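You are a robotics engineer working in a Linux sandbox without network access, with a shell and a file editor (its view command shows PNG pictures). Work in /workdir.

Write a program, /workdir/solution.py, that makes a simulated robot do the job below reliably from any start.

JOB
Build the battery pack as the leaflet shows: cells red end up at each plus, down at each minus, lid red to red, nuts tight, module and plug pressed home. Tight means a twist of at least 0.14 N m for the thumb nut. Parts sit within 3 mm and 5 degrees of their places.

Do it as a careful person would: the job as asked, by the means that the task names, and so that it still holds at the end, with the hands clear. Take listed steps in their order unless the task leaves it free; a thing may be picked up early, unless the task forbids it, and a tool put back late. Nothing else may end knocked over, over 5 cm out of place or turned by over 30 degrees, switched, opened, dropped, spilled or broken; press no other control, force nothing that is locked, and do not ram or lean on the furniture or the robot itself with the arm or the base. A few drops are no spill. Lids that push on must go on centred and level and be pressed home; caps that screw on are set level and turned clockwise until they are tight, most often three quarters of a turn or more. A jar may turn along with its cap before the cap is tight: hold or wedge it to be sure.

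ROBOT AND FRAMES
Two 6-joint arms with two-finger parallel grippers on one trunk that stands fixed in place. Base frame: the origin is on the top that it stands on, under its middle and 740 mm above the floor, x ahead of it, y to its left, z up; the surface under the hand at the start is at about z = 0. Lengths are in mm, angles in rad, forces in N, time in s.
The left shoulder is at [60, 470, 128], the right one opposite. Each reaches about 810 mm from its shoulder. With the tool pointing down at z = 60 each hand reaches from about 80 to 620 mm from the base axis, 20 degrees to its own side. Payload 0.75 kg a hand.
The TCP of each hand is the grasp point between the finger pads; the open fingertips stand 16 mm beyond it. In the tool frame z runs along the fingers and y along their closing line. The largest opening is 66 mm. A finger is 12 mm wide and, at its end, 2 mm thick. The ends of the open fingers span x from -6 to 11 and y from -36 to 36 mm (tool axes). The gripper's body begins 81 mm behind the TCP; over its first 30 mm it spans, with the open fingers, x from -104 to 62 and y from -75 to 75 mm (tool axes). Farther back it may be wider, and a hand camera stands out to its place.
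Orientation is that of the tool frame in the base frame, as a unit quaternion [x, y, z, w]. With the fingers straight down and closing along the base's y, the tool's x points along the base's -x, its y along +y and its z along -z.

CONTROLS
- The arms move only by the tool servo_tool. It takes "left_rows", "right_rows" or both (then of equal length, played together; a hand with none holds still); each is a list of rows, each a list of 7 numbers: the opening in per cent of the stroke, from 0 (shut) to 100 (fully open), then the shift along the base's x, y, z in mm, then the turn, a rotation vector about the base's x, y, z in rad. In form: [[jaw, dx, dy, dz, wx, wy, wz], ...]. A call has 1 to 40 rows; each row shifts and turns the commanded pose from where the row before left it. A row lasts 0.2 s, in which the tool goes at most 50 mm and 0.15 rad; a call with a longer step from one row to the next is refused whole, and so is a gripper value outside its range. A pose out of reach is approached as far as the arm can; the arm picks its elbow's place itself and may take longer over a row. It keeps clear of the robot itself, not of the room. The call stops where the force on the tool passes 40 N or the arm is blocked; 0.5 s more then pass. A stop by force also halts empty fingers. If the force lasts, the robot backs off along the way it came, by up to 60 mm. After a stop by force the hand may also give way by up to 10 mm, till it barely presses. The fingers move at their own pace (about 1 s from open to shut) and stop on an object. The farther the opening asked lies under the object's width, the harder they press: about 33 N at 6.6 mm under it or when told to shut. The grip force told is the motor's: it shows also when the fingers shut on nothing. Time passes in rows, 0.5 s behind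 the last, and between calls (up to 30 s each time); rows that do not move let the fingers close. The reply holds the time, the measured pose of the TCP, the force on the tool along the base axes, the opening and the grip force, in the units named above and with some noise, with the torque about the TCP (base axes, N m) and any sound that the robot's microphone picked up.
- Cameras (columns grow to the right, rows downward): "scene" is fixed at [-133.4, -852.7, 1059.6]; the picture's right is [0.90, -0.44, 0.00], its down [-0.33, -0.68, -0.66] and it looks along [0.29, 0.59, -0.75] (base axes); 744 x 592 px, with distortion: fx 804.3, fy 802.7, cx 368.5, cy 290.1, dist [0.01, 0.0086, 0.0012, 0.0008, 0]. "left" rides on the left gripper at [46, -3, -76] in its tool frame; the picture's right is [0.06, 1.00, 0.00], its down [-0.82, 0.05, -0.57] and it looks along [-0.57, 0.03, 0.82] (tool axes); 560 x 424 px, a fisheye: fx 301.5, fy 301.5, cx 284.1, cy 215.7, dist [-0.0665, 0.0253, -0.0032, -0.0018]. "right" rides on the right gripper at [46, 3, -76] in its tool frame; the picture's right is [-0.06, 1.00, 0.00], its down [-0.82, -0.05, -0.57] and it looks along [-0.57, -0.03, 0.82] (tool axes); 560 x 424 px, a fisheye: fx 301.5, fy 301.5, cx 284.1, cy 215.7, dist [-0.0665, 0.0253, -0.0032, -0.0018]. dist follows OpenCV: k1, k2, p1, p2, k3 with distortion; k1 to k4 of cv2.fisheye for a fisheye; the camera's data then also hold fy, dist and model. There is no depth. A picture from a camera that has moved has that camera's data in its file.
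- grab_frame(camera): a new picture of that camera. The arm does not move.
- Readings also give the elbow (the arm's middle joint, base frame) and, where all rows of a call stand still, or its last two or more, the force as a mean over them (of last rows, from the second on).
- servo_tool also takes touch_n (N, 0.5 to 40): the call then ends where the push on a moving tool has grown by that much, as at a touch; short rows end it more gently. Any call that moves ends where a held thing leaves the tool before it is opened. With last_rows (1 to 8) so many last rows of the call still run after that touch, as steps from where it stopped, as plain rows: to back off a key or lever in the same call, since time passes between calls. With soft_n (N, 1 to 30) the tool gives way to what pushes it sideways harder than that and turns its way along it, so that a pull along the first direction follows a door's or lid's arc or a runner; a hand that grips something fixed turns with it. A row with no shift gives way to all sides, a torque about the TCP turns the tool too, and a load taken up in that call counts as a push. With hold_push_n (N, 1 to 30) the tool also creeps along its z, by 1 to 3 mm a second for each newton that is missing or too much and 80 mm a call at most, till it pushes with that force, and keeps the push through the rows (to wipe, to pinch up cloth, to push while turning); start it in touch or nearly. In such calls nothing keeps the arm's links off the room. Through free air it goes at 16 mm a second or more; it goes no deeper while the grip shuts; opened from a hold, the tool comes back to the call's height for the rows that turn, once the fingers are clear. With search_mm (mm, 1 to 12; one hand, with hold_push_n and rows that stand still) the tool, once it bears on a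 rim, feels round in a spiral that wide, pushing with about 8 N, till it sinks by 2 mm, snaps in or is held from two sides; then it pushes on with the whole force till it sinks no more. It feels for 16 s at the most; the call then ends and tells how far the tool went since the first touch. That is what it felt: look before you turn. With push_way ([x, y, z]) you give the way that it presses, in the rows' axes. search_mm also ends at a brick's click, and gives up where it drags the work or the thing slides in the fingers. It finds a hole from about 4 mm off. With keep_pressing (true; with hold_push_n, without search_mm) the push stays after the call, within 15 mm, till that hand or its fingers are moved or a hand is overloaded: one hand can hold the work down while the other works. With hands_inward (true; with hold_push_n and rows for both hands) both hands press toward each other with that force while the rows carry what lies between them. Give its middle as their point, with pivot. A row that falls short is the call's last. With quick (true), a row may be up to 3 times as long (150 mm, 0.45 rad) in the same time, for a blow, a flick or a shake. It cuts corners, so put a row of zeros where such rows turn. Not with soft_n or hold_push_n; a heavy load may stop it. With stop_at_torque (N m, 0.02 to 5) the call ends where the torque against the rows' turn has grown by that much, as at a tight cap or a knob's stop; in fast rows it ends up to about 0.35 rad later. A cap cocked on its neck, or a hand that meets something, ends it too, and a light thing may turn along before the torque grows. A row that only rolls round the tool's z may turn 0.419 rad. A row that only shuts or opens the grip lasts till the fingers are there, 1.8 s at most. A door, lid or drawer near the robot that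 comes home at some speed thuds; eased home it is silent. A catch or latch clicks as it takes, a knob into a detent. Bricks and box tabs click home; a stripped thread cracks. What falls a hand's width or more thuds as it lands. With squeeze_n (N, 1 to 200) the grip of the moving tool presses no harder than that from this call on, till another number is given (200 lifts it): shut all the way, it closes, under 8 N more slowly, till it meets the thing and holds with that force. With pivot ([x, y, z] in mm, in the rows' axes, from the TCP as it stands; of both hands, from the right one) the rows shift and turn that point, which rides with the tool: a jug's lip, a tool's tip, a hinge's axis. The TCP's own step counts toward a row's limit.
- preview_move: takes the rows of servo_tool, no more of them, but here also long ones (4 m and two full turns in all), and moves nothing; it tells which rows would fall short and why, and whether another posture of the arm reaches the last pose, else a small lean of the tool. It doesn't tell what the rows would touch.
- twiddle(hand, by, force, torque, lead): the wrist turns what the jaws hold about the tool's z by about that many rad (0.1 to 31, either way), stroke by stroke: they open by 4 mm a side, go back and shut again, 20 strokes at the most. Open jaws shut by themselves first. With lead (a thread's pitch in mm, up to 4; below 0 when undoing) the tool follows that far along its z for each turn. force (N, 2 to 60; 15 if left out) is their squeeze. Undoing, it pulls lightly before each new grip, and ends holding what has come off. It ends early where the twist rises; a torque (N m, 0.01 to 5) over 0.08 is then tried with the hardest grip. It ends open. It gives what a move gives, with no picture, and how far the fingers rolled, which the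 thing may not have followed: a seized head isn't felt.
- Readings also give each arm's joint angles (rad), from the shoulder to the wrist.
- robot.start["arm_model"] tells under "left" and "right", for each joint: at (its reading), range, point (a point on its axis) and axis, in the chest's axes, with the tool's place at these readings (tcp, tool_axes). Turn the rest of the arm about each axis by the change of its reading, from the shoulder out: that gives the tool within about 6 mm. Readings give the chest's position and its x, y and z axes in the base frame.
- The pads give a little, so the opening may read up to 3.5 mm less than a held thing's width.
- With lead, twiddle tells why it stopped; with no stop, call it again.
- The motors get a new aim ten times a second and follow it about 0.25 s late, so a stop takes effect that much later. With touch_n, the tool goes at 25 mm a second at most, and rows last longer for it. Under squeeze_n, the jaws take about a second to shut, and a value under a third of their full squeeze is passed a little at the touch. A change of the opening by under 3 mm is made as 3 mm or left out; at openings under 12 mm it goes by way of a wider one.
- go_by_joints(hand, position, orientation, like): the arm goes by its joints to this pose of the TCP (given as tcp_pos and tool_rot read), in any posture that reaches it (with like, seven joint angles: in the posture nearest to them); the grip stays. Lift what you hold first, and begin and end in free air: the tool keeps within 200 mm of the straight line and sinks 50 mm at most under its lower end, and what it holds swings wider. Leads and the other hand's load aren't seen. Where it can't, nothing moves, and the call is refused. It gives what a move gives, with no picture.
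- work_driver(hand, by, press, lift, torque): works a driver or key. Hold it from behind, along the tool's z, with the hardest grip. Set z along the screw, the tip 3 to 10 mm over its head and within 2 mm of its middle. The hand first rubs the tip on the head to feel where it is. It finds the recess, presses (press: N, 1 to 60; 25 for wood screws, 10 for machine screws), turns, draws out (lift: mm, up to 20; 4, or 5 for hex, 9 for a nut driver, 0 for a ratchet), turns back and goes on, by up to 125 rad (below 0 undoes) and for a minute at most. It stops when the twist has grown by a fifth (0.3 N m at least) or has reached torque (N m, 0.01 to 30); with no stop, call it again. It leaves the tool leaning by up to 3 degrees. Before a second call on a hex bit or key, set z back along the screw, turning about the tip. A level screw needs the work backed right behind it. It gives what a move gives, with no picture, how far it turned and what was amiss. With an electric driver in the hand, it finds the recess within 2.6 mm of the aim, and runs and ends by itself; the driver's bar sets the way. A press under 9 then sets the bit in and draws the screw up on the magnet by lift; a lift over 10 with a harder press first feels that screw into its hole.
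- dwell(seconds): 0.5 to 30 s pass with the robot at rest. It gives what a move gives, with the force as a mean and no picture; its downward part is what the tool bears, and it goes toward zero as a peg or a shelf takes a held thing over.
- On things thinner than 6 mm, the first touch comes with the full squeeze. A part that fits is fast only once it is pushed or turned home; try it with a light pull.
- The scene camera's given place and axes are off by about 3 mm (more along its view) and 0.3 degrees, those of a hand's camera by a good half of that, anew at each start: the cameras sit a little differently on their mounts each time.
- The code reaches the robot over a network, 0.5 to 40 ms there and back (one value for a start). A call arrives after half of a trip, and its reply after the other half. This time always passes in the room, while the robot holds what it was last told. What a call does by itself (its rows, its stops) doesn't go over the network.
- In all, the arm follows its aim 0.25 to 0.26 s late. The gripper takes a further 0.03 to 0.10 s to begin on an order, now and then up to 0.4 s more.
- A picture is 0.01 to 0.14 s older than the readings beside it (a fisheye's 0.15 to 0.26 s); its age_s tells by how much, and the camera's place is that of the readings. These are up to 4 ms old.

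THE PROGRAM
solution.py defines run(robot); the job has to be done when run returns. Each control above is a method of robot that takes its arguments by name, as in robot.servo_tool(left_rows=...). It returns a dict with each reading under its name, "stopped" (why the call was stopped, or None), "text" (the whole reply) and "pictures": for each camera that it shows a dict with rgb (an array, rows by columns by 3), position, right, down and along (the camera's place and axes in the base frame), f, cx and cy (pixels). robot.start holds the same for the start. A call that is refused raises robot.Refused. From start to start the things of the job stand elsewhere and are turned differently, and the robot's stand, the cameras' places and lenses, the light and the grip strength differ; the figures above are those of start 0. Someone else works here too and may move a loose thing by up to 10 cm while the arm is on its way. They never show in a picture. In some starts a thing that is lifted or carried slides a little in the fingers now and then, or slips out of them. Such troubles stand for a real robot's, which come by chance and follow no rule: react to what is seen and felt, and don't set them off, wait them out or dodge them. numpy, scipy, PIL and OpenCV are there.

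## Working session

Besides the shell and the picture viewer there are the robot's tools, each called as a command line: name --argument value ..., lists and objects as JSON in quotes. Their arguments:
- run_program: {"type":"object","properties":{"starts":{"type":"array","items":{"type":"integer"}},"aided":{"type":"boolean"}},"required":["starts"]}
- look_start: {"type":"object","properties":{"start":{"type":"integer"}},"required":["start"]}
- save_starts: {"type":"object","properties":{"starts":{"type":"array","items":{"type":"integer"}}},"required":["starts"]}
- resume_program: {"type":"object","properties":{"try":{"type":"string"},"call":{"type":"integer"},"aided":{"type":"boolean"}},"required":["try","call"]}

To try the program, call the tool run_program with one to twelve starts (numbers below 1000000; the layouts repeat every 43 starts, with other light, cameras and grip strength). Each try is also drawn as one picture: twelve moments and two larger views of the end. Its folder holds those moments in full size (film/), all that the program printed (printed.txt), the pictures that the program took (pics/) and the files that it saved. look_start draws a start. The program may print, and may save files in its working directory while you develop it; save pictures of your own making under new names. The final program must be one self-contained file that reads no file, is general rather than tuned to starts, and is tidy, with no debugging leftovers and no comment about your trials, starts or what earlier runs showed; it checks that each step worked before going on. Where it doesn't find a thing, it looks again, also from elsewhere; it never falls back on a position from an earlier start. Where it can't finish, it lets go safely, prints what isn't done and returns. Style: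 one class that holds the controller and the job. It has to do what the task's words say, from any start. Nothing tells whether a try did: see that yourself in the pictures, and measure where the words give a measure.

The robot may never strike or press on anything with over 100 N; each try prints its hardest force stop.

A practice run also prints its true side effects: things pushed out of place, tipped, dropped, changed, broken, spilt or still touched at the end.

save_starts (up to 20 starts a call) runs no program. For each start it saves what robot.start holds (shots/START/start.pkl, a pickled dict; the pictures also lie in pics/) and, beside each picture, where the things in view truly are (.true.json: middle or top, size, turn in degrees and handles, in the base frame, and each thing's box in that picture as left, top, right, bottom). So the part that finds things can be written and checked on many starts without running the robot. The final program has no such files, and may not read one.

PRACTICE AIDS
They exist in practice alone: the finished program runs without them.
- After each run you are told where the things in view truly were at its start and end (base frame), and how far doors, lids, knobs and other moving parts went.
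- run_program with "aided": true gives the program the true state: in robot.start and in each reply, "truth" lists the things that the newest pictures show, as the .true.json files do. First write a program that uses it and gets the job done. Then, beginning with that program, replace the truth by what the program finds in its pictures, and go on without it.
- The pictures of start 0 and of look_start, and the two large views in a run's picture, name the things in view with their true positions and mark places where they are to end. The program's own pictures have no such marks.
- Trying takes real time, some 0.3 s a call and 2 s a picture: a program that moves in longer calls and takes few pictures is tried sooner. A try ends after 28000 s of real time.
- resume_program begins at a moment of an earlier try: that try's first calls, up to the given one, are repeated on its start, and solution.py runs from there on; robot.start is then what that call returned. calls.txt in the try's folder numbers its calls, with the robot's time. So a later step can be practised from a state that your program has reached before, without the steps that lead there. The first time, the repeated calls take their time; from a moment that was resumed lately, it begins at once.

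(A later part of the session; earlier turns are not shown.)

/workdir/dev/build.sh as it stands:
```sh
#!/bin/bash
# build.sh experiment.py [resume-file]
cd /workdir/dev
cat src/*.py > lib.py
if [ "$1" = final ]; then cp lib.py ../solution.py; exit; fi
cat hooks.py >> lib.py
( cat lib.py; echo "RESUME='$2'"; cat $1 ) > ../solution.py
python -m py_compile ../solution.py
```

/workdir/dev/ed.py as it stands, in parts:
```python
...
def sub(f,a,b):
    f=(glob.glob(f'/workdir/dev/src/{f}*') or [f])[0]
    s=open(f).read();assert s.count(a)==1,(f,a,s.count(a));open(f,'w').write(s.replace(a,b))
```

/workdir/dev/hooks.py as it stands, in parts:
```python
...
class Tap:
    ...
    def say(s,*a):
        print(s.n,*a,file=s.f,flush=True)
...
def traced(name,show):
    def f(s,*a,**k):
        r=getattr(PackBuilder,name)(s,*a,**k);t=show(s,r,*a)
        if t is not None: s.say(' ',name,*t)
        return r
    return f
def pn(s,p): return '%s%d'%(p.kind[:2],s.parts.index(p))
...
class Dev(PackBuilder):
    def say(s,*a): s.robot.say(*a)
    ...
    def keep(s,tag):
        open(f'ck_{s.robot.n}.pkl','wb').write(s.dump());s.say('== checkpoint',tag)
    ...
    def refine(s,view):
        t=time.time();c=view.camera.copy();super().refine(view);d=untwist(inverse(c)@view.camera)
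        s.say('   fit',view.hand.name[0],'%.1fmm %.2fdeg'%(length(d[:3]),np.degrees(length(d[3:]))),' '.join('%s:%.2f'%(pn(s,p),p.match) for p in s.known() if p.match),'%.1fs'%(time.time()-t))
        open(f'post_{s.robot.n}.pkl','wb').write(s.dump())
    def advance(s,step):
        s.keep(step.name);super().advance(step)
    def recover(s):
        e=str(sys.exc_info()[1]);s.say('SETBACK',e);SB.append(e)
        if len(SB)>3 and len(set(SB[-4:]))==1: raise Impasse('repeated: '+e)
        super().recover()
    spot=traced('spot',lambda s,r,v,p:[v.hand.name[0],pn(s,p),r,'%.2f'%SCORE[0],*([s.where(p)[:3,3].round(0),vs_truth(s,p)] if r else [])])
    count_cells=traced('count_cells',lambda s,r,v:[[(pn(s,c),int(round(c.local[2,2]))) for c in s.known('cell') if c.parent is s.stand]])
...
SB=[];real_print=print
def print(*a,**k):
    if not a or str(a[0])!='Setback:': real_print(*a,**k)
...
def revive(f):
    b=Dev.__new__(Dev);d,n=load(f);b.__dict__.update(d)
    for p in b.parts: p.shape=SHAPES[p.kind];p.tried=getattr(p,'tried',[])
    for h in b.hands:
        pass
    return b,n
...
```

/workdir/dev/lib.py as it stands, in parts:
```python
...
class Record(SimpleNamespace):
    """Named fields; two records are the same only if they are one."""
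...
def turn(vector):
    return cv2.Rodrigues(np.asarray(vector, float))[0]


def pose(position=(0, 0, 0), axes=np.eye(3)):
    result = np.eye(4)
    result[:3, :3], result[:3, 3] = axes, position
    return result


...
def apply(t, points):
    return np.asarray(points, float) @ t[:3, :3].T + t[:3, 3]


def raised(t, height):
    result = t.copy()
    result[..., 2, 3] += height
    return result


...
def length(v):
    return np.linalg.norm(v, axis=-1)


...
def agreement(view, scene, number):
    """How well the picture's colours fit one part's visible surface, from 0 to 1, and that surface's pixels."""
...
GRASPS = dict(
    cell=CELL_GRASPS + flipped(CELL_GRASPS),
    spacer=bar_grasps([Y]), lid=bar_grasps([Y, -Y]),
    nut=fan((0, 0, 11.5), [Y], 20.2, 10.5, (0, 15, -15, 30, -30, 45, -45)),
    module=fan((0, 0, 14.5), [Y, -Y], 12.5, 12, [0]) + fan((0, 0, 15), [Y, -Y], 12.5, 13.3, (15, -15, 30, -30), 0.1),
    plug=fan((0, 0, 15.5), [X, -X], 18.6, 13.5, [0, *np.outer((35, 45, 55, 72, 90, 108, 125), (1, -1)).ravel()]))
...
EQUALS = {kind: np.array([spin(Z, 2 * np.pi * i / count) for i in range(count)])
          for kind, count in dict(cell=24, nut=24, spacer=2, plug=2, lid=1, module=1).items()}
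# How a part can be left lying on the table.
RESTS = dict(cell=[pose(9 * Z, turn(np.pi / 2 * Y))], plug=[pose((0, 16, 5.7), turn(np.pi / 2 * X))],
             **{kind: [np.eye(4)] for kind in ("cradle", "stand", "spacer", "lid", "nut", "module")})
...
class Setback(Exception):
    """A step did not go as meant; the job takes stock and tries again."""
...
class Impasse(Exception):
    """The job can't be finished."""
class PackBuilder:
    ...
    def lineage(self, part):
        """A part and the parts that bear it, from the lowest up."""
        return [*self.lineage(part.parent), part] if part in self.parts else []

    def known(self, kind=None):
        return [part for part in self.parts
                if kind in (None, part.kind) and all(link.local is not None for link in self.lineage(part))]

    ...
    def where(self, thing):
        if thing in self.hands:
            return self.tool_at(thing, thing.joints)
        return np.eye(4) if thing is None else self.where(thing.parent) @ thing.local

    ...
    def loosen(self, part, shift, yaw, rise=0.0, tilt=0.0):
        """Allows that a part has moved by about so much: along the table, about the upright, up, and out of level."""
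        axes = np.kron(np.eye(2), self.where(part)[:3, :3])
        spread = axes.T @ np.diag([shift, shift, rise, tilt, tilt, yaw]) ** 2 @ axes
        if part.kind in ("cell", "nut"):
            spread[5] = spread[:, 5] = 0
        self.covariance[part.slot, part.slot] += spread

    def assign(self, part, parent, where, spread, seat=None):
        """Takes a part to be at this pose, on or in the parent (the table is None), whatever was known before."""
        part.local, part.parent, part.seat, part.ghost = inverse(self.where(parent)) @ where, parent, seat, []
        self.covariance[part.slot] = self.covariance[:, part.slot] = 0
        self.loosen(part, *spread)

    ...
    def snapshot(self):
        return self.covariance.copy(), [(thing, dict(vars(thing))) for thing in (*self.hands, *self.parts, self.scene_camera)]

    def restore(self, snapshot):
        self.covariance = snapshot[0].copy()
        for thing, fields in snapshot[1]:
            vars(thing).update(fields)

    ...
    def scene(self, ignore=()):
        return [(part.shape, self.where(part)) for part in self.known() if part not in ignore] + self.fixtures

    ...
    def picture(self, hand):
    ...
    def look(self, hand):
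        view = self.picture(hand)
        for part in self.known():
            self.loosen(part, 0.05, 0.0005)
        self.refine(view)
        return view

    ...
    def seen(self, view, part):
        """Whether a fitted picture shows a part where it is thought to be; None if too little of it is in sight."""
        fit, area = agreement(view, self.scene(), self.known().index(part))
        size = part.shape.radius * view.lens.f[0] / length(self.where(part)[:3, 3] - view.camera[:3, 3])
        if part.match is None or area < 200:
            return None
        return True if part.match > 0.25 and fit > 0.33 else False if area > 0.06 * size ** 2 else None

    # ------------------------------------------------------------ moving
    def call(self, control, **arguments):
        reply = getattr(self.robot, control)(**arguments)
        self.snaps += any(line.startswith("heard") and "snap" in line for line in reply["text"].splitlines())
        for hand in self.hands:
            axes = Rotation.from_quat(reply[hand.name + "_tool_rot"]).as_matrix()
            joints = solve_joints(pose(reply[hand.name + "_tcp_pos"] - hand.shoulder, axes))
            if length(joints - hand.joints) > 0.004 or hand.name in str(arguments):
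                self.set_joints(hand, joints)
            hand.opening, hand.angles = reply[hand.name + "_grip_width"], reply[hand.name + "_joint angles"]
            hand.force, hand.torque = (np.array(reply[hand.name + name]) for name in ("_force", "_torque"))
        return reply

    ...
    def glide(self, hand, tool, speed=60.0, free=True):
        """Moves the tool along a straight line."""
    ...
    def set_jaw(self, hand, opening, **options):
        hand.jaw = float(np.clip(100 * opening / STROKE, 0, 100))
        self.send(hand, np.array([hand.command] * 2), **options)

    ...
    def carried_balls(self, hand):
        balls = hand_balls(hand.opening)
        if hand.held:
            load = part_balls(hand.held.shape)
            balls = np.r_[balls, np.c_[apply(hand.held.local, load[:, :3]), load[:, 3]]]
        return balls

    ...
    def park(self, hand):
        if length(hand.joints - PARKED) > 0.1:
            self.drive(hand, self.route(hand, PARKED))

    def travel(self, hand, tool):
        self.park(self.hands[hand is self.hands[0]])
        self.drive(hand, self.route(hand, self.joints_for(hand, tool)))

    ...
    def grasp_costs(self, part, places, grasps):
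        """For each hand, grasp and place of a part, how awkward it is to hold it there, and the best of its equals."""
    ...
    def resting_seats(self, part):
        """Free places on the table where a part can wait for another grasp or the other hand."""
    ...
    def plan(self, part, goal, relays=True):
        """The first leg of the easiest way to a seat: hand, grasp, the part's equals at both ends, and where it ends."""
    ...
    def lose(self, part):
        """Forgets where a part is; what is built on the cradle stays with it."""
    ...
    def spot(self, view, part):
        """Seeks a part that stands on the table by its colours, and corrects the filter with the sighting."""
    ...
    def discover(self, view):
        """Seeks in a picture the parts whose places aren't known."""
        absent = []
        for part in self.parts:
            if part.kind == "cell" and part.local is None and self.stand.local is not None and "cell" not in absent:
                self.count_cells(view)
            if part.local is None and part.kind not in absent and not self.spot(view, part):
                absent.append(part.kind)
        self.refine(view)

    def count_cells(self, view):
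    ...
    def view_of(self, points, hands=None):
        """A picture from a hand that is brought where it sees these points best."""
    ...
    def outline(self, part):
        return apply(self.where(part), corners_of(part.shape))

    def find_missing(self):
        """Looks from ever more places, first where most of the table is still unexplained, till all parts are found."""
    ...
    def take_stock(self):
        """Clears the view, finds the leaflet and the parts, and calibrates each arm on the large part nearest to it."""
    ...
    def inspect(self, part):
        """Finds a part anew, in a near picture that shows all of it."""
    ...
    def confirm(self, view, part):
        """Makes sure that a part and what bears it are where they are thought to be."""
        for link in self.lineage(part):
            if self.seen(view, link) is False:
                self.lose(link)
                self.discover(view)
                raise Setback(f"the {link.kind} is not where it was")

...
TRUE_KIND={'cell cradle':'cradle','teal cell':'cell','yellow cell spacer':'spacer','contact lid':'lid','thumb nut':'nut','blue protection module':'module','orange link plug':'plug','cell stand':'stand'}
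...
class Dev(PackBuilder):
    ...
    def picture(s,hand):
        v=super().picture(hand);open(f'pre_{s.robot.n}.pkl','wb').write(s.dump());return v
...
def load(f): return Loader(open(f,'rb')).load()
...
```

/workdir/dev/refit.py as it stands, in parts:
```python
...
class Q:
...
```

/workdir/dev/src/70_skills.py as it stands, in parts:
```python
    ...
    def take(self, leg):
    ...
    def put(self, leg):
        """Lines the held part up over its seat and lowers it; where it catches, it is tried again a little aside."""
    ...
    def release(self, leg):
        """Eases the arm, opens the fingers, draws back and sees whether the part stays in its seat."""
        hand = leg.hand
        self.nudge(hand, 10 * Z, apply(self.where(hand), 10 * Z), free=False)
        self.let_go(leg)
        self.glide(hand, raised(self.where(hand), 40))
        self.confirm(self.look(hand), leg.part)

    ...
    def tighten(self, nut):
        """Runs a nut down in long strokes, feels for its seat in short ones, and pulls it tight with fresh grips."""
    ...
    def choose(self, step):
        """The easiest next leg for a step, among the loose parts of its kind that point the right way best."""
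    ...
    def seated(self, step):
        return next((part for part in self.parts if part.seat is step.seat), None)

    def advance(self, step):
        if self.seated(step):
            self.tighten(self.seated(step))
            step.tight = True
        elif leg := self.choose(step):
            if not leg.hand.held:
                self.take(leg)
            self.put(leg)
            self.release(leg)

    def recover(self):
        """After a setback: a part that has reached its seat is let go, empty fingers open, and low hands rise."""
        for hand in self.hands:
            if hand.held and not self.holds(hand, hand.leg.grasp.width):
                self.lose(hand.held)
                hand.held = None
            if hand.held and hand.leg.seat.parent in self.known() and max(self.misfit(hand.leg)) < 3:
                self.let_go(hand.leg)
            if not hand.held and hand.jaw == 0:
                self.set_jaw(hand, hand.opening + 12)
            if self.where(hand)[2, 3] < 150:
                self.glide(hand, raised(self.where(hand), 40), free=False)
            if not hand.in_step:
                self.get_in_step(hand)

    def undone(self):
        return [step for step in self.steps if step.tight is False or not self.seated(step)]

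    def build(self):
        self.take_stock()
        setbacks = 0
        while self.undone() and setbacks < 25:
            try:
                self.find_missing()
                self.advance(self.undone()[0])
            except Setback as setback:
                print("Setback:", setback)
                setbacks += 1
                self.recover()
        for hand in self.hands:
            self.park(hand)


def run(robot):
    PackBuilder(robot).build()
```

```bash
cd /workdir/dev; cat ed.py; cat > e1.py <<'E'
from ed import sub
sub('45','''plug=[pose((0, 16, 5.7), turn(np.pi / 2 * X))],''','''plug=[pose((0, 16, 5.7), turn(np.pi / 2 * X)), np.eye(4)],''')
sub('50','''        return True if part.match > 0.25 and fit > 0.33 else False if area > 0.06 * size ** 2 else None
''','''        if part.match > 0.25 and fit > 0.33:
            return True
        return False if area > 0.06 * size ** 2 and (fit < 0.5 or part.parent is None) else None
''')
sub('65','''            if part.local is None and part.kind not in absent and not self.spot(view, part):
                absent.append(part.kind)
        self.refine(view)
''','''            if part.local is None and part.kind not in absent:
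                if not self.find_in_seat(view, part) and not self.spot(view, part):
                    absent.append(part.kind)
        self.refine(view)

    def find_in_seat(self, view, part):
        """Whether a lost part is plainly seen in the seat that is to be filled next; if so it is taken to be there."""
        step, before = self.undone()[0], self.snapshot()
        if part.hint is None or step.kind != part.kind or step.seat.parent not in self.known():
            return False
        self.assign(part, step.seat.parent, self.where(step.seat.parent) @ step.seat.local, (0.8, 0.01, 2, 0.02), step.seat)
        self.refine(view)
        if self.seen(view, part) and agreement(view, self.scene(), self.known().index(part))[0] > 0.6:
            return True
        self.restore(before)
        view.camera = self.where(view.hand) @ view.hand.mount
        return False
''')
sub('55','''        reply = getattr(self.robot, control)(**arguments)
''','''        try:
            reply = getattr(self.robot, control)(**arguments)
        except self.robot.Refused as refusal:
            raise Setback(f"a move was refused: {refusal}") from refusal
''')
s=open('src/70_skills.py').read()
a=s.index('    def advance(self, step):');b=s.index('    def recover(self):');c=s.index('    def undone(self):')
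s=s[:a]+'''    def undone(self):
        return [step for step in self.steps if step.tight is False or not self.seated(step)]

    def advance(self):
        """Does the next piece of work, or looks the finished pack over."""
        self.find_missing()
        step = next(iter(self.undone()), None)
        if step is None:
            self.look_over()
        elif self.seated(step):
            self.tighten(self.seated(step))
            step.tight = True
        elif leg := self.choose(step):
            if not leg.hand.held:
                self.take(leg)
            self.put(leg)
            self.release(leg)
        return step is None

    def look_over(self):
        if view := self.view_of(self.outline(self.lid)):
            self.loosen(self.cradle, 1, 0.01)
            self.refine(view)
            for part in self.parts[self.parts.index(self.lid):]:
                self.confirm(view, part)

'''+s[b:c]+'''    def persist(self, action, tries=8):
        """Carries out an action, and tries it again after each setback."""
        for failures in range(tries):
            try:
                if failures:
                    self.recover()
                return action()
            except Setback as setback:
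                print("Setback:", setback)
        raise Impasse("too many setbacks in a row")

    def put_aside(self, hand):
        """Lays the held part down on a free spot of the table."""
        leg = min((self.plan(hand.held, seat, relays=False) for seat in self.resting_seats(hand.held)[:40]),
                  key=lambda leg: leg.cost, default=None)
        if leg is None or np.isinf(leg.cost):
            raise Setback(f"no place to lay the {hand.held.kind} down")
        self.put(leg)
        self.release(leg)

    def withdraw(self):
        self.recover()
        for hand in self.hands:
            if hand.held:
                self.put_aside(hand)
            self.park(hand)

    def build(self):
        try:
            self.persist(self.take_stock)
            if not any(self.persist(self.advance) for _ in range(90)):
                raise Impasse("the work makes no headway")
        except Impasse as impasse:
            print("Can't go on:", impasse)
        try:
            self.persist(self.withdraw, 4)
        except Impasse:
            print("Not done: clear the hands")
        for step in self.undone():
            print("Not done:", step.name)


def run(robot):
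    PackBuilder(robot).build()
'''
open('src/70_skills.py','w').write(s)
sub('hooks.py','''    def advance(s,step):
        s.keep(step.name);super().advance(step)
    def recover(s):
        e=str(sys.exc_info()[1]);s.say('SETBACK',e);SB.append(e)
        if len(SB)>3 and len(set(SB[-4:]))==1: raise Impasse('repeated: '+e)
        super().recover()
''','''    def advance(s):
        s.keep(s.undone()[0].name if s.undone() else 'end');return super().advance()
    def persist(s,action,tries=8):
        def f():
            try: return action()
            except Setback as e: s.say('SETBACK',e);SB.append(e);raise
            except Impasse as e: s.say('SETBACK Impasse',e);raise
        return super().persist(f,tries)
    find_in_seat=traced('find_in_seat',lambda s,r,v,p:[pn(s,p)] if r else None)
''')
E
python e1.py; ./build.sh y1.py; cat fake.py; sed -n 1,5p y1.py
```

```text
import glob
def sub(f,a,b):
    f=(glob.glob(f'/workdir/dev/src/{f}*') or [f])[0]
    s=open(f).read();assert s.count(a)==1,(f,a,s.count(a));open(f,'w').write(s.replace(a,b))
# kinematic stand-in for the robot: for crash tests only
import sys,os,pickle,json,importlib.util,numpy as np
from scipy.spatial.transform import Rotation
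def load_solution(path='/workdir/solution.py'):
    sp=importlib.util.spec_from_file_location('solution',path);m=importlib.util.module_from_spec(sp);sys.modules['solution']=m;sp.loader.exec_module(m);return m
def shot(s):
    d=pickle.load(open(f'/workdir/shots/{s}/start.pkl','rb'));th={}
    for c in ['scene','left','right']:
        f=f'/workdir/shots/{s}/pics/000_{c}.true.json'
        if os.path.exists(f):
            for t in json.load(open(f))['things']: th[(t['name'],tuple(t['centre']))]=t
    d['truth']=list(th.values());return d
class Fake:
    class Refused(Exception): pass
    def __init__(s,n,m):
        s.start=shot(n);s.m=m;s.T={h:m.pose(s.start[h+'_tcp_pos'],Rotation.from_quat(s.start[h+'_tool_rot']).as_matrix()) for h in('left','right')};s.w={h:66.1 for h in s.T}
        s.M={h:m.inverse(s.T[h])@m.camera_pose(s.start['pictures'][h]) for h in s.T};s.rows=0
    def reply(s):
        r=dict(stopped=None,text='')
        for h,T in s.T.items(): r.update({h+'_tcp_pos':T[:3,3].copy(),h+'_tool_rot':Rotation.from_matrix(T[:3,:3]).as_quat(),h+'_grip_width':s.w[h],h+'_force':np.zeros(3),h+'_torque':np.zeros(3),h+"_finger_force":0,h+"_joint angles":[0]*7})
        return r
    def servo_tool(s,**k):
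        for h in s.T:
            for r in k.get(h+'_rows',[]):
                assert np.linalg.norm(r[1:4])<=50 and np.linalg.norm(r[4:])<=.15,r
                s.T[h]=s.m.pose(s.T[h][:3,3]+r[1:4],s.m.turn(r[4:])@s.T[h][:3,:3]);s.w[h]=r[0]*.661;s.rows+=1
        return s.reply()
    def go_by_joints(s,hand,position,orientation,like):
        s.T[hand]=s.m.pose(position,Rotation.from_quat(orientation).as_matrix());return s.reply()
    def preview_move(s,**k): return dict(text='')
    def grab_frame(s,camera):
        p=dict(s.start['pictures'][camera])
        if camera!='scene':
            C=s.T[camera]@s.M[camera];p.update(position=C[:3,3],right=C[:3,0],down=C[:3,1],along=C[:3,2])
        return dict(pictures={camera:p},truth=[],text='')
if __name__=='__main__':
    os.makedirs('/tmp/fake',exist_ok=True);os.chdir('/tmp/fake');m=load_solution();m.run(Fake(int(sys.argv[1]),m))
def experiment(b):
    if RESUME: b.take_stock=lambda:None
    b.build()
```

```bash
cd /workdir/dev; cat > e2.py <<'E'
from ed import sub
s=open('src/70_skills.py').read()
a=s.index('    def persist(self');b=s.index('    def build(self):')
s=s[:a]+'''    def put_aside(self, hand):
        """Lowers the held part, however it sits in the fingers, onto a free spot of the table and lets go of it."""
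        part, balls = hand.held, self.carried_balls(hand)
        lowest = np.r_[self.where(part)[:2, 3], (apply(self.where(hand), balls[:, :3])[:, 2] - balls[:, 3]).min()]
        tools = np.array([pose((*seat.local[:2, 3], 0), turn(self.random.uniform(-1, 1) * Z)) @ pose(-lowest)
                          for seat in self.resting_seats(part)]).reshape(-1, 4, 4) @ self.where(hand)
        room = np.minimum(self.room(hand, tools), self.room(hand, raised(tools, 40)))
        if room.max() < 5:
            raise Setback(f"no room to lay the {part.kind} down")
        self.travel(hand, raised(tools[room.argmax()], 40))
        self.glide(hand, raised(tools[room.argmax()], -2), 30, free=False)
        self.set_jaw(hand, hand.opening + 16)
        self.lose(part)
        hand.held = None
        self.glide(hand, raised(self.where(hand), 50))

    def empty_hands(self):
        for hand in self.hands:
            if hand.held:
                self.put_aside(hand)

    def persist(self, action):
        """Carries out an action and tries it again after each setback, now and then from the start with empty hands."""
        for failures in range(9):
            try:
                if failures:
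                    self.recover()
                if failures in (3, 6):
                    self.empty_hands()
                return action()
            except Setback as setback:
                print("Setback:", setback)
        raise Impasse("too many setbacks in a row")

    def withdraw(self):
        self.recover()
        self.empty_hands()
        for hand in self.hands:
            self.park(hand)

'''+s[b:]
s=s.replace("self.persist(self.withdraw, 4)","self.persist(self.withdraw)")
open('src/70_skills.py','w').write(s)
sub('65','''        step, before = self.undone()[0], self.snapshot()
        if part.hint is None or step.kind != part.kind or step.seat.parent not in self.known():
            return False
        self.assign(part, step.seat.parent, self.where(step.seat.parent) @ step.seat.local, (0.8, 0.01, 2, 0.02), step.seat)
''','''        seat, before = next((step.seat for step in self.undone()[:1] if step.kind == part.kind), None), self.snapshot()
        if part.hint is None or seat is None or seat.parent not in self.known():
            return False
        self.assign(part, seat.parent, self.where(seat.parent) @ seat.local, (0.8, 0.01, 2, 0.02), seat)
''')
sub('hooks.py','''    def persist(s,action,tries=8):''','''    def persist(s,action):''')
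sub('hooks.py','''persist(f,tries)''','''persist(f)''')
E
python e2.py; ./build.sh y1.py; cat > w3.py <<'E'
from w1 import *
for r in ('035_start11','035_start12'):
    n=[int(l.split()[0]) for l in open(f'../runs/{r}/log.txt') if 'checkpoint press in the plug' in l][1]
    b,_=revive(f'../runs/{r}/ck_{n}.pkl');b.robot=Q();st=b.undone()[0];t=time.time();leg=b.choose(st);print(leg.seat.local,time.time()-t)
E
export OMP_NUM_THREADS=1; python w3.py; ./build.sh y1.py /workdir/runs/035_start11/ck_597.pkl
```

```text
  choose pl13 right -0.57 2.85 [ 125. -150.    0.]
[[  -0.25    0.97    0.    125.  ]
 [  -0.97   -0.25    0.   -150.  ]
 [   0.      0.      1.      0.  ]
 [   0.      0.      0.      1.  ]] 0.9690167903900146
  choose pl13 right -0.57 2.85 [275. -75.   0.]
[[  0.34   0.94   0.   275.  ]
 [ -0.94   0.34   0.   -75.  ]
 [  0.     0.     1.     0.  ]
 [  0.     0.     0.     1.  ]] 0.9152927398681641
```

resume_program --try "035_start11" --call 597 --aided true

```text
start 11: the program ran to its end; ended at 1268 s after 58 calls; force stops 0; side effects: none; picture: runs/036_start11/film.png
truly, at the start (base frame, mm): cell cradle middle [167.0, -29.0, 45.0], turned -176.0 degrees; teal cell middle [129.0, 120.0, 38.0], turned -60.0 degrees; teal cell middle [76.0, 133.0, 38.0], turned -10.0 degrees; teal cell middle [114.0, 67.0, 38.0], turned 40.0 degrees; teal cell middle [95.0, 100.0, 38.0], turned 90.0 degrees; teal cell middle [228.0, 221.0, 9.0], turned -13.0 degrees; teal cell middle [148.0, 88.0, 38.0], turned -170.0 degrees; yellow cell spacer middle [-10.0, -160.0, 6.0], turned -57.0 degrees; contact lid middle [223.0, -232.0, 10.0], turned -84.0 degrees; thumb nut middle [321.0, -162.0, 8.0], turned -64.0 degrees; thumb nut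 middle [312.0, -261.0, 8.0], turned -144.0 degrees; blue protection module middle [126.0, 335.0, 9.0], turned 3.0 degrees; orange link plug middle [391.0, -307.0, 6.0], turned 60.0 degrees; battery pack leaflet middle [437.0, 81.0, 133.0], turned -90.0 degrees; cell stand middle [112.0, 110.0, 10.0], turned -60.0 degrees
truly, at the end (base frame, mm): cell cradle middle [166.0, -24.0, 45.0], turned -177.0 degrees; teal cell middle [177.0, -23.0, 42.0], turned 33.0 degrees; teal cell middle [200.0, -22.0, 42.0], turned 53.0 degrees; teal cell middle [221.0, -20.0, 42.0], turned 149.0 degrees; teal cell middle [111.0, -26.0, 42.0], turned -177.0 degrees; teal cell middle [133.0, -25.0, 42.0], turned -2.0 degrees; teal cell middle [156.0, -24.0, 42.0], turned -122.0 degrees; yellow cell spacer middle [167.0, -23.0, 69.0], turned -177.0 degrees; contact lid middle [167.0, -23.0, 84.0], turned -177.0 degrees; thumb nut middle [88.0, -28.0, 93.0], turned 139.0 degrees; thumb nut middle [245.0, -19.0, 93.0], turned -160.0 degrees; blue protection module middle [188.0, -22.0, 95.0], turned -178.0 degrees; orange link plug middle [130.0, -24.0, 102.0], turned -177.0 degrees; battery pack leaflet middle [437.0, 81.0, 133.0], turned -90.0 degrees
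0 setbacks; real 81 s
```

```bash
cd /workdir/dev; cat > y4.py <<'E'
def experiment(b):
    b.take_stock();b.find_missing()
    for kind in ('nut','nut','module','plug','spacer','lid','cell','cell','cell'):
        try:
            part=[p for p in b.known(kind) if not getattr(p,'gone',0)][0];part.gone=1
            if b.lineage(part)[0].rough: b.inspect(b.lineage(part)[0])
            part=[p for p in b.known(kind) if not getattr(p,'gone2',0)][0];part.gone2=1
            G=GRASPS[kind];costs,best=b.grasp_costs(part,[b.where(part)],G);h,g,_=np.unravel_index(costs.argmin(),costs.shape)
            leg=Record(part=part,hand=b.hands[h],grasp=G[g],first=EQUALS[kind][best[h,g,0]]);hand=leg.hand
            b.take(leg);b.glide(hand,raised(b.where(hand),b.random.uniform(50,110)))
            if kind=='cell':
                s=max(b.resting_seats(part),key=lambda s:-length(s.local[:2,3]-hand.shoulder[:2]-[200,-np.sign(hand.shoulder[1])*250]))
                b.travel(hand,pose((*(s.local-b.where(part))[:2,3],0))@b.where(hand))
            at=b.where(part);b.set_jaw(hand,hand.opening+10);hand.held=None;b.lose(part);b.robot.dwell(seconds=3)
            b.look(hand);t1=b.robot.truth;b.park(hand);b.picture(b.scene_camera)
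            T=[t for t in b.robot.truth+t1 if TRUE_KIND.get(t['name'])==kind]
            t=min(T,key=lambda t:length(np.array(t['centre'])[:2]-at[:2,3])) if T else None
            b.say('DROP',kind,at[:3,3].round(),'tilt %.0f'%np.degrees(np.arccos(at[2,2].clip(-1,1))),t and (t['centre'],t['tilt']))
        except (Setback,IndexError) as e: b.say('DROP fail',kind,e);b.recover()
    for h in b.hands: b.park(h)
E
./build.sh y4.py
```

```text
(no output)
```

run_program --starts '[1,3,15,16]' --aided true

```text
start 1: the program ran to its end; ended at 287 s after 127 calls; force stops 0; side effects: teal cell is still touched; picture: runs/037_start1/film.png
truly, at the start (base frame, mm): cell cradle middle [200.0, -100.0, 45.0], turned -177.0 degrees; teal cell middle [258.0, 29.0, 38.0], turned -125.0 degrees; teal cell middle [248.0, 83.0, 38.0], turned -75.0 degrees; teal cell middle [204.0, 21.0, 38.0], turned -25.0 degrees; teal cell middle [226.0, 52.0, 38.0], turned 25.0 degrees; teal cell middle [204.0, 166.0, 9.0], turned 87.0 degrees; teal cell middle [236.0, -2.0, 38.0], turned 125.0 degrees; yellow cell spacer middle [85.0, -253.0, 6.0], turned -137.0 degrees; contact lid middle [265.0, -348.0, 10.0], turned -114.0 degrees; thumb nut middle [368.0, -69.0, 8.0], turned 21.0 degrees; thumb nut middle [381.0, -160.0, 8.0], turned 61.0 degrees; blue protection module middle [94.0, 305.0, 9.0], turned -17.0 degrees; orange link plug middle [357.0, -276.0, 6.0], turned 13.0 degrees; cell stand middle [242.0, 40.0, 10.0], turned -125.0 degrees; battery pack leaflet middle [549.0, -175.0, 133.0], turned -95.0 degrees
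truly, at the end (base frame, mm): cell cradle middle [200.0, -100.0, 45.0], turned -177.0 degrees; teal cell middle [258.0, 29.0, 38.0], turned -125.0 degrees; teal cell middle [248.0, 83.0, 38.0], turned -75.0 degrees; teal cell middle [204.0, 21.0, 38.0], turned -25.0 degrees; teal cell middle [226.0, 52.0, 38.0], turned 25.0 degrees; teal cell middle [204.0, 166.0, 9.0], turned 87.0 degrees; teal cell middle [236.0, -2.0, 105.0], turned 125.0 degrees; yellow cell spacer middle [86.0, -253.0, 6.0], turned -138.0 degrees; contact lid middle [264.0, -349.0, 10.0], turned -115.0 degrees; thumb nut middle [406.0, -105.0, 10.0], turned 57.0 degrees; thumb nut middle [381.0, -160.0, 8.0], turned 61.0 degrees; blue protection module middle [94.0, 306.0, 9.0], turned -17.0 degrees; orange link plug middle [343.0, -291.0, 6.0], turned -33.0 degrees; cell stand middle [242.0, 40.0, 10.0], turned -125.0 degrees; battery pack leaflet middle [549.0, -175.0, 133.0], turned -95.0 degrees
^^^^^^^^^^^^^
AttributeError: 'Record' object has no attribute 'seat'

0 setbacks; real 143 s

start 3: the program ran to its end; ended at 382 s after 165 calls; force stops 0; side effects: teal cell is still touched; picture: runs/037_start3/film.png
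truly, at the start (base frame, mm): cell cradle middle [184.0, -7.0, 45.0], turned -169.0 degrees; teal cell middle [97.0, 120.0, 38.0], turned -130.0 degrees; teal cell middle [90.0, 175.0, 38.0], turned -80.0 degrees; teal cell middle [66.0, 146.0, 38.0], turned 20.0 degrees; teal cell middle [196.0, 341.0, 9.0], turned -158.0 degrees; teal cell middle [72.0, 91.0, 38.0], turned 120.0 degrees; yellow cell spacer middle [28.0, -227.0, 6.0], turned 96.0 degrees; contact lid middle [191.0, -201.0, 10.0], turned -95.0 degrees; thumb nut middle [261.0, -185.0, 8.0], turned 4.0 degrees; thumb nut middle [289.0, -118.0, 8.0], turned -99.0 degrees; blue protection module middle [267.0, 276.0, 9.0], turned -169.0 degrees; orange link plug middle [240.0, -114.0, 6.0], turned -4.0 degrees; battery pack leaflet middle [480.0, 143.0, 133.0], turned -100.0 degrees; cell stand middle [81.0, 133.0, 10.0], turned -130.0 degrees
truly, at the end (base frame, mm): cell cradle middle [184.0, -7.0, 45.0], turned -169.0 degrees; teal cell middle [97.0, 119.0, 38.0], turned -129.0 degrees; teal cell middle [90.0, 174.0, 38.0], turned -79.0 degrees; teal cell middle [41.0, 115.0, 106.0], turned -30.0 degrees; teal cell middle [66.0, 144.0, 38.0], turned 21.0 degrees; teal cell middle [196.0, 341.0, 9.0], turned -158.0 degrees; teal cell middle [270.0, 201.0, 9.0], turned 91.0 degrees; yellow cell spacer middle [26.0, -224.0, 6.0], turned 97.0 degrees; contact lid middle [188.0, -200.0, 10.0], turned -95.0 degrees; thumb nut middle [261.0, -185.0, 8.0], turned 4.0 degrees; thumb nut middle [246.0, -63.0, 10.0], turned 56.0 degrees; blue protection module middle [360.0, 241.0, 9.0], turned 175.0 degrees; orange link plug middle [245.0, -114.0, 6.0], turned 3.0 degrees; cell stand middle [81.0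, 131.0, 10.0], turned -129.0 degrees; battery pack leaflet middle [480.0, 143.0, 133.0], turned -100.0 degrees
^^^^^^^^^^^^^
AttributeError: 'Record' object has no attribute 'seat'

0 setbacks; real 196 s

start 15: the program ran to its end; ended at 378 s after 171 calls; force stops 0; side effects: none; picture: runs/037_start15/film.png
truly, at the start (base frame, mm): cell cradle middle [152.0, 105.0, 45.0], turned 84.0 degrees; teal cell middle [318.0, 250.0, 38.0], turned -81.0 degrees; teal cell middle [273.0, 281.0, 38.0], turned -31.0 degrees; teal cell middle [284.0, 206.0, 38.0], turned 19.0 degrees; teal cell middle [279.0, 244.0, 38.0], turned 69.0 degrees; teal cell middle [258.0, 438.0, 9.0], turned 167.0 degrees; teal cell middle [324.0, 212.0, 38.0], turned 169.0 degrees; yellow cell spacer middle [306.0, -202.0, 6.0], turned -107.0 degrees; contact lid middle [222.0, -146.0, 10.0], turned -98.0 degrees; thumb nut middle [319.0, 112.0, 8.0], turned 4.0 degrees; thumb nut middle [236.0, 39.0, 8.0], turned 105.0 degrees; blue protection module middle [188.0, 389.0, 9.0], turned -89.0 degrees; orange link plug middle [295.0, -67.0, 6.0], turned -143.0 degrees; battery pack leaflet middle [488.0, 124.0, 133.0], turned -96.0 degrees; cell stand middle [298.0, 247.0, 10.0], turned -81.0 degrees
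truly, at the end (base frame, mm): cell cradle middle [152.0, 105.0, 45.0], turned 84.0 degrees; teal cell middle [330.0, 245.0, 38.0], turned -82.0 degrees; teal cell middle [315.0, 135.0, 9.0], turned 136.0 degrees; teal cell middle [295.0, 202.0, 38.0], turned 17.0 degrees; teal cell middle [227.0, 168.0, 9.0], turned 26.0 degrees; teal cell middle [258.0, 438.0, 9.0], turned 167.0 degrees; teal cell middle [335.0, 207.0, 38.0], turned 167.0 degrees; yellow cell spacer middle [306.0, -201.0, 6.0], turned -108.0 degrees; contact lid middle [223.0, -145.0, 10.0], turned -100.0 degrees; thumb nut middle [319.0, 112.0, 8.0], turned 3.0 degrees; thumb nut middle [233.0, 38.0, 8.0], turned 97.0 degrees; blue protection module middle [188.0, 389.0, 9.0], turned -89.0 degrees; orange link plug middle [309.0, -58.0, 6.0], turned -153.0 degrees; cell stand middle [310.0, 243.0, 10.0], turned -83.0 degrees; battery pack leaflet middle [488.0, 124.0, 133.0], turned -96.0 degrees
0 setbacks; real 184 s

start 16: the program ran to its end; ended at 417 s after 184 calls; force stops 0; side effects: none; picture: runs/037_start16/film.png
truly, at the start (base frame, mm): cell cradle middle [239.0, 152.0, 45.0], turned -3.0 degrees; teal cell middle [351.0, 291.0, 38.0], turned -130.0 degrees; teal cell middle [345.0, 346.0, 38.0], turned -80.0 degrees; teal cell middle [177.0, 286.0, 9.0], turned 164.0 degrees; teal cell middle [320.0, 317.0, 38.0], turned 20.0 degrees; teal cell middle [376.0, 321.0, 38.0], turned 70.0 degrees; teal cell middle [327.0, 262.0, 38.0], turned 120.0 degrees; yellow cell spacer middle [185.0, -157.0, 6.0], turned -99.0 degrees; contact lid middle [270.0, 1.0, 10.0], turned -91.0 degrees; thumb nut middle [417.0, 133.0, 8.0], turned 79.0 degrees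; thumb nut middle [385.0, -148.0, 8.0], turned -58.0 degrees; blue protection module middle [389.0, 439.0, 9.0], turned 117.0 degrees; orange link plug middle [331.0, -160.0, 6.0], turned -91.0 degrees; cell stand middle [336.0, 304.0, 10.0], turned -130.0 degrees; battery pack leaflet middle [549.0, 142.0, 133.0], turned -91.0 degrees
truly, at the end (base frame, mm): cell cradle middle [239.0, 152.0, 45.0], turned -3.0 degrees; teal cell middle [148.0, 74.0, 33.0], turned -40.0 degrees; teal cell middle [227.0, 67.0, 9.0], turned 116.0 degrees; teal cell middle [177.0, 286.0, 9.0], turned 164.0 degrees; teal cell middle [321.0, 317.0, 38.0], turned 20.0 degrees; teal cell middle [176.0, 86.0, 9.0], turned 74.0 degrees; teal cell middle [327.0, 262.0, 38.0], turned 120.0 degrees; yellow cell spacer middle [182.0, -158.0, 6.0], turned -99.0 degrees; contact lid middle [272.0, 5.0, 10.0], turned -93.0 degrees; thumb nut middle [416.0, 135.0, 8.0], turned 83.0 degrees; thumb nut middle [396.0, -199.0, 8.0], turned -60.0 degrees; blue protection module middle [389.0, 441.0, 9.0], turned 117.0 degrees; orange link plug middle [333.0, -161.0, 6.0], turned -90.0 degrees; cell stand middle [336.0, 304.0, 10.0], turned -130.0 degrees; battery pack leaflet middle [549.0, 142.0, 133.0], turned -91.0 degrees
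0 setbacks; real 208 s
```

```bash
cd /workdir/runs; grep -h "DROP" 037_*/log.txt | sort -k3,3 | cut -c1-150; grep -A22 Traceback 037_start1/log.txt | grep -v "\^\|~~" | tail -12; grep -h "SETB\|askew" 037_*/log.txt;  tail -32 037_start1/log.txt | head -14
```

```text
    except (Setback,IndexError) as e: b.say('DROP fail',kind,e);b.recover()
    except (Setback,IndexError) as e: b.say('DROP fail',kind,e);b.recover()
145 DROP cell [253. 129. 131.] tilt 175 ([315.0, 135.0, 9.0], 90)
150 DROP cell [176.  75. 164.] tilt 180 ([215.0, 91.0, 9.0], 90)
150 DROP cell [227. 200. 162.] tilt 180 ([270.0, 201.0, 9.0], 90)
166 DROP cell [244. 134. 139.] tilt 174 ([227.0, 168.0, 9.0], 90)
167 DROP cell [252.  75. 210.] tilt 1 ([215.0, 91.0, 9.0], 90)
184 DROP cell [251.  52. 165.] tilt 1 ([227.0, 67.0, 9.0], 90)
127 DROP fail cell out of the left arm's reach
165 DROP fail cell out of the right arm's reach
169 DROP fail cell the stand is not where it was
34 DROP fail nut the nut is not where it was
41 DROP fail nut the nut is not where it was
64 DROP fail module the fingers missed the module
72 DROP fail module the module is not where it was
117 DROP lid [ 260. -351.   91.] tilt 0 ([264.0, -349.0, 10.0], 0)
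124 DROP lid [ 221. -145.  117.] tilt 1 ([223.0, -145.0, 10.0], 0)
129 DROP lid [ 189. -202.   97.] tilt 0 ([188.0, -200.0, 10.0], 0)
132 DROP lid [269.   8. 108.] tilt 1 ([272.0, 5.0, 10.0], 0)
63 DROP module [ 93. 305. 135.] tilt 1 ([94.0, 306.0, 9.0], 0)
75 DROP module [385. 446. 130.] tilt 0 ([389.0, 441.0, 9.0], 0)
28 DROP nut [234.  41. 118.] tilt 1 ([234.0, 39.0, 8.0], 0)
33 DROP nut [365. -71. 118.] tilt 1 ([406.0, -105.0, 10.0], 90)
45 DROP nut [ 288. -121.  128.] tilt 1 ([291.0, -82.0, 8.0], 180)
49 DROP nut [232.  40. 103.] tilt 1 ([233.0, 38.0, 8.0], 0)
56 DROP nut [414. 139. 138.] tilt 0 ([416.0, 135.0, 8.0], 0)
65 DROP nut [291. -85. 121.] tilt 1 ([246.0, -63.0, 10.0], 90)
82 DROP plug [ 350. -263.  139.] tilt 90 ([343.0, -291.0, 6.0], 90)
88 DROP plug [298. -81. 149.] tilt 90 ([309.0, -58.0, 6.0], 90)
94 DROP plug [ 347. -155.  101.] tilt 90 ([333.0, -161.0, 6.0], 90)
94 DROP plug [243. -97. 136.] tilt 91 ([245.0, -114.0, 6.0], 90)
101 DROP spacer [  81. -256.  132.] tilt 0 ([86.0, -253.0, 6.0], 0)
105 DROP spacer [ 304. -200.  115.] tilt 0 ([306.0, -201.0, 6.0], 0)
110 DROP spacer [ 180. -156.  118.] tilt 0 ([182.0, -158.0, 6.0], 0)
113 DROP spacer [  26. -226.  102.] tilt 0 ([26.0, -224.0, 6.0], 0)

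During handling of the above exception, another exception occurred:

Traceback (most recent call last):
  File "solution.py", line 1958, in run
    experiment(b)
  File "solution.py", line 1981, in experiment
    except (Setback,IndexError) as e: b.say('DROP fail',kind,e);b.recover()
  File "solution.py", line 1794, in recover
    if hand.held and hand.leg.seat.parent in self.known() and max(self.misfit(hand.leg)) < 3:
AttributeError: 'Record' object has no attribute 'seat'

120   seen st1 0.98 0.97 14822
120   seen ce2 0.95 0.89 1498
122    fit l 0.3mm 0.06deg cr0:0.73 st1:0.89 ce2:0.88 ce3:0.67 ce4:0.74 ce5:0.76 0.1s
122   seen st1 0.89 0.98 20711
122   seen ce2 0.88 0.86 2947
124   nudge [ 0.1 -0.1  1. ] F [ 0. -1.  1.] w 29.8
125   set_jaw F [ 1. -3.  6.] w 16.6
127    fit l 0.5mm 0.05deg cr0:0.74 st1:0.95 ce2:0.97 ce3:0.83 ce4:0.76 ce5:0.95 ce6:0.60 pl13:0.97 0.2s
127   seen ce2 0.97 0.86 4363
127 DROP fail cell out of the left arm's reach
127 Traceback (most recent call last):
  File "solution.py", line 1972, in experiment
    b.take(leg);b.glide(hand,raised(b.where(hand),b.random.uniform(50,110)))
                ~~~~~~~^^^^^^^^^^^^^^^^^^^^^^^^^^^^^^^^^^^^^^^^^^^^^^^^^^^^^
```

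```bash
cd /workdir/runs; grep -l "missed the module" 037*/log.txt;  awk '$1>=56 && $1<=64' $(grep -l "missed the module" 037*/log.txt) | cut -c1-150 | grep -v count_; awk '$1>=160 && $1<=170' 037_start15/log.txt | cut -c1-150; cat > /workdir/dev/tr.py <<'E'
# tr.py run name-part from to : changes of the truth
from lib import *
import sys
r,nm,a,b=sys.argv[1:5];last=None
for c in load(f'../runs/{r}/calls.pkl'):
    if int(a)<=c[0]<=int(b):
        t=[(x['centre'],x['yaw'],x['tilt']) for x in c[3].get('truth') or [] if nm in x['name']]
        if t and t!=last: print(c[0],c[1],t,c[3].get('left_tcp_pos'),c[3].get('right_tcp_pos'));last=t
E
cd ../dev; python tr.py 037_start15 stand 0 200; python tr.py 037_start16 teal 150 200 | cut -c1-260
```

```text
037_start15/log.txt
56    fit l 0.6mm 0.11deg ce7:0.72 mo12:0.77 0.1s
56   seen mo12 0.77 0.88 5765
58   nudge [-0.5 -0.3 26.1] F [-0.  0.  1.] w 21.1
59   nudge [-0.6 -0.3 26. ] F [-1. -1.  2.] w 21.1
60   nudge [-0.7 -0.2 25.9] F [ 0. -0.  2.] w 21.1
61   nudge [-0.8 -0.1 25.8] F [-0.  1.  1.] w 21.1
62   nudge [-0.9  0.1 25.8] F [ 0.  0. -0.] w 21.1
63   set_jaw F [-1.  0.  1.] w 0.0
64 DROP fail module the fingers missed the module
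162 ! servo_tool ['heard: thud'] None
163 ! dwell [] None
164    fit l 0.7mm 0.19deg cr0:0.91 st1:0.05 ce4:0.01 ce5:0.09 ce6:0.01 nu10:0.70 nu11:1.00 0.2s
166 DROP cell [244. 134. 139.] tilt 174 ([227.0, 168.0, 9.0], 90)
169    fit l 0.1mm 0.10deg st1:0.03 ce5:0.05 sp8:0.94 nu10:0.70 0.1s
169   seen st1 0.03 0.79 12119 NOT [12. -6.  0.]
169   spot l st1 True 0.72 [309. 248.   0.] [ 1. -5. -0.]
169   count_cells [('ce2', 1), ('ce3', 1), ('ce4', -1)]
169   count_cells [('ce2', 1), ('ce3', 1), ('ce4', -1)]
169    fit l 0.3mm 0.08deg cr0:0.47 st1:0.87 ce2:0.92 ce3:0.87 ce4:0.77 sp8:0.95 nu10:0.67 0.1s
169   seen ce5 0.00 0.00 0 hidden [ 84. 115. -34.]
169   spot l ce5 False 0.69
169   spot l li9 False 0.32
169   spot l mo12 False 0.42
169   spot l pl13 True 0.86 [314. -72.   6.] [ 2. -1.  0.]
169    fit l 0.3mm 0.08deg cr0:0.47 st1:0.87 ce2:0.92 ce3:0.87 ce4:0.77 sp8:0.95 nu10:0.69 pl13:0.97 0.1s
169 DROP fail cell the stand is not where it was
1 go_by_joints [([298.0, 247.0, 10.0], -81.0, 0)] [292.7, 299.6, 335.8] [286.8, -18.8, 212.8]
136 servo_tool [([299.0, 247.0, 10.0], -81.0, 0)] [275.5, 274.5, 61.2] [313.5, -470.9, 236.8]
137 servo_tool [([301.0, 246.0, 10.0], -82.0, 0)] [297.5, 252.7, 119.0] [313.4, -470.9, 236.8]
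155 servo_tool [([301.0, 245.0, 10.0], -82.0, 0)] [275.1, 233.9, 61.7] [312.8, -471.4, 237.1]
157 servo_tool [([303.0, 248.0, 10.0], -84.0, 0)] [286.3, 245.1, 61.9] [312.8, -471.4, 237.1]
158 servo_tool [([310.0, 243.0, 10.0], -83.0, 0)] [311.7, 216.7, 122.1] [312.8, -471.7, 237.7]
150 grab_frame [([351.0, 291.0, 38.0], -130.0, 0), ([215.0, 91.0, 9.0], -64.0, 90), ([177.0, 286.0, 9.0], 164.0, 90), ([321.0, 317.0, 38.0], 20.0, 180), ([376.0, 321.0, 38.0], 70.0, 0), ([327.0, 262.0, 38.0], 120.0, 180)] None None
158 servo_tool [([351.0, 291.0, 38.0], -129.0, 0), ([215.0, 91.0, 9.0], -64.0, 90), ([177.0, 286.0, 9.0], 164.0, 90), ([321.0, 317.0, 38.0], 20.0, 180), ([376.0, 321.0, 38.0], 70.0, 0), ([327.0, 262.0, 38.0], 120.0, 180)] [345.3, 282.5, 56.3] [313.2, -471.6, 2
159 servo_tool [([351.0, 292.0, 113.0], -129.0, 1), ([215.0, 91.0, 9.0], -64.0, 90), ([177.0, 286.0, 9.0], 164.0, 90), ([321.0, 317.0, 38.0], 20.0, 180), ([376.0, 321.0, 38.0], 70.0, 0), ([327.0, 262.0, 38.0], 120.0, 180)] [345.6, 282.4, 131.7] [313.2, -471.6,
161 servo_tool [([353.0, 293.0, 209.0], -129.0, 1), ([215.0, 91.0, 9.0], -64.0, 90), ([177.0, 286.0, 9.0], 164.0, 90), ([321.0, 317.0, 38.0], 20.0, 180), ([376.0, 321.0, 38.0], 70.0, 0), ([327.0, 262.0, 38.0], 120.0, 180)] [348.1, 283.7, 227.7] [313.2, -471.6,
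162 servo_tool [([254.0, 71.0, 209.0], -129.0, 1), ([215.0, 91.0, 9.0], -64.0, 90), ([177.0, 286.0, 9.0], 164.0, 90), ([321.0, 317.0, 38.0], 20.0, 180), ([376.0, 321.0, 38.0], 70.0, 0), ([327.0, 262.0, 38.0], 120.0, 180)] [247.7, 60.1, 227.6] [313.2, -471.6, 2
163 servo_tool [([147.0, 76.0, 33.0], -39.0, 176), ([215.0, 91.0, 9.0], -64.0, 90), ([177.0, 286.0, 9.0], 164.0, 90), ([321.0, 317.0, 38.0], 20.0, 180), ([376.0, 321.0, 38.0], 70.0, 0), ([327.0, 262.0, 38.0], 120.0, 180)] [246.2, 59.1, 228.8] [313.2, -471.6, 2
164 dwell [([149.0, 76.0, 33.0], -39.0, 180), ([215.0, 91.0, 9.0], -64.0, 90), ([177.0, 286.0, 9.0], 164.0, 90), ([321.0, 317.0, 38.0], 20.0, 180), ([376.0, 321.0, 38.0], 70.0, 0), ([327.0, 262.0, 38.0], 120.0, 180)] [246.2, 58.8, 228.9] [313.2, -471.6, 243.1]
175 servo_tool [([149.0, 76.0, 33.0], -39.0, 180), ([215.0, 91.0, 9.0], -64.0, 90), ([177.0, 286.0, 9.0], 164.0, 90), ([321.0, 317.0, 38.0], 20.0, 180), ([376.0, 321.0, 37.0], 70.0, 0), ([327.0, 262.0, 38.0], 120.0, 180)] [377.0, 315.9, 58.4] [313.2, -471.6, 2
176 servo_tool [([149.0, 76.0, 33.0], -39.0, 180), ([215.0, 91.0, 9.0], -64.0, 90), ([177.0, 286.0, 9.0], 164.0, 90), ([321.0, 317.0, 38.0], 20.0, 180), ([376.0, 320.0, 114.0], 71.0, 0), ([327.0, 262.0, 38.0], 120.0, 180)] [377.5, 314.8, 134.7] [313.2, -471.6,
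178 servo_tool [([149.0, 76.0, 33.0], -39.0, 180), ([215.0, 91.0, 9.0], -64.0, 90), ([177.0, 286.0, 9.0], 164.0, 90), ([321.0, 317.0, 38.0], 20.0, 180), ([377.0, 320.0, 163.0], 71.0, 0), ([327.0, 262.0, 38.0], 120.0, 180)] [377.9, 314.1, 183.8] [313.2, -471.6,
179 servo_tool [([149.0, 76.0, 33.0], -39.0, 180), ([215.0, 91.0, 9.0], -64.0, 90), ([177.0, 286.0, 9.0], 164.0, 90), ([321.0, 317.0, 38.0], 20.0, 180), ([254.0, 48.0, 163.0], 71.0, 1), ([327.0, 262.0, 38.0], 120.0, 180)] [251.3, 39.8, 184.4] [313.2, -471.6, 2
180 servo_tool [([148.0, 74.0, 33.0], -39.0, 179), ([227.0, 67.0, 9.0], 116.0, 90), ([177.0, 286.0, 9.0], 164.0, 90), ([321.0, 317.0, 38.0], 20.0, 180), ([176.0, 86.0, 9.0], 74.0, 90), ([327.0, 262.0, 38.0], 120.0, 180)] [251.2, 40.1, 185.2] [313.2, -471.6, 24
181 dwell [([148.0, 74.0, 33.0], -40.0, 180), ([227.0, 67.0, 9.0], 116.0, 90), ([177.0, 286.0, 9.0], 164.0, 90), ([321.0, 317.0, 38.0], 20.0, 180), ([176.0, 86.0, 9.0], 74.0, 90), ([327.0, 262.0, 38.0], 120.0, 180)] [250.9, 39.3, 185.8] [313.2, -471.6, 243.1]
```

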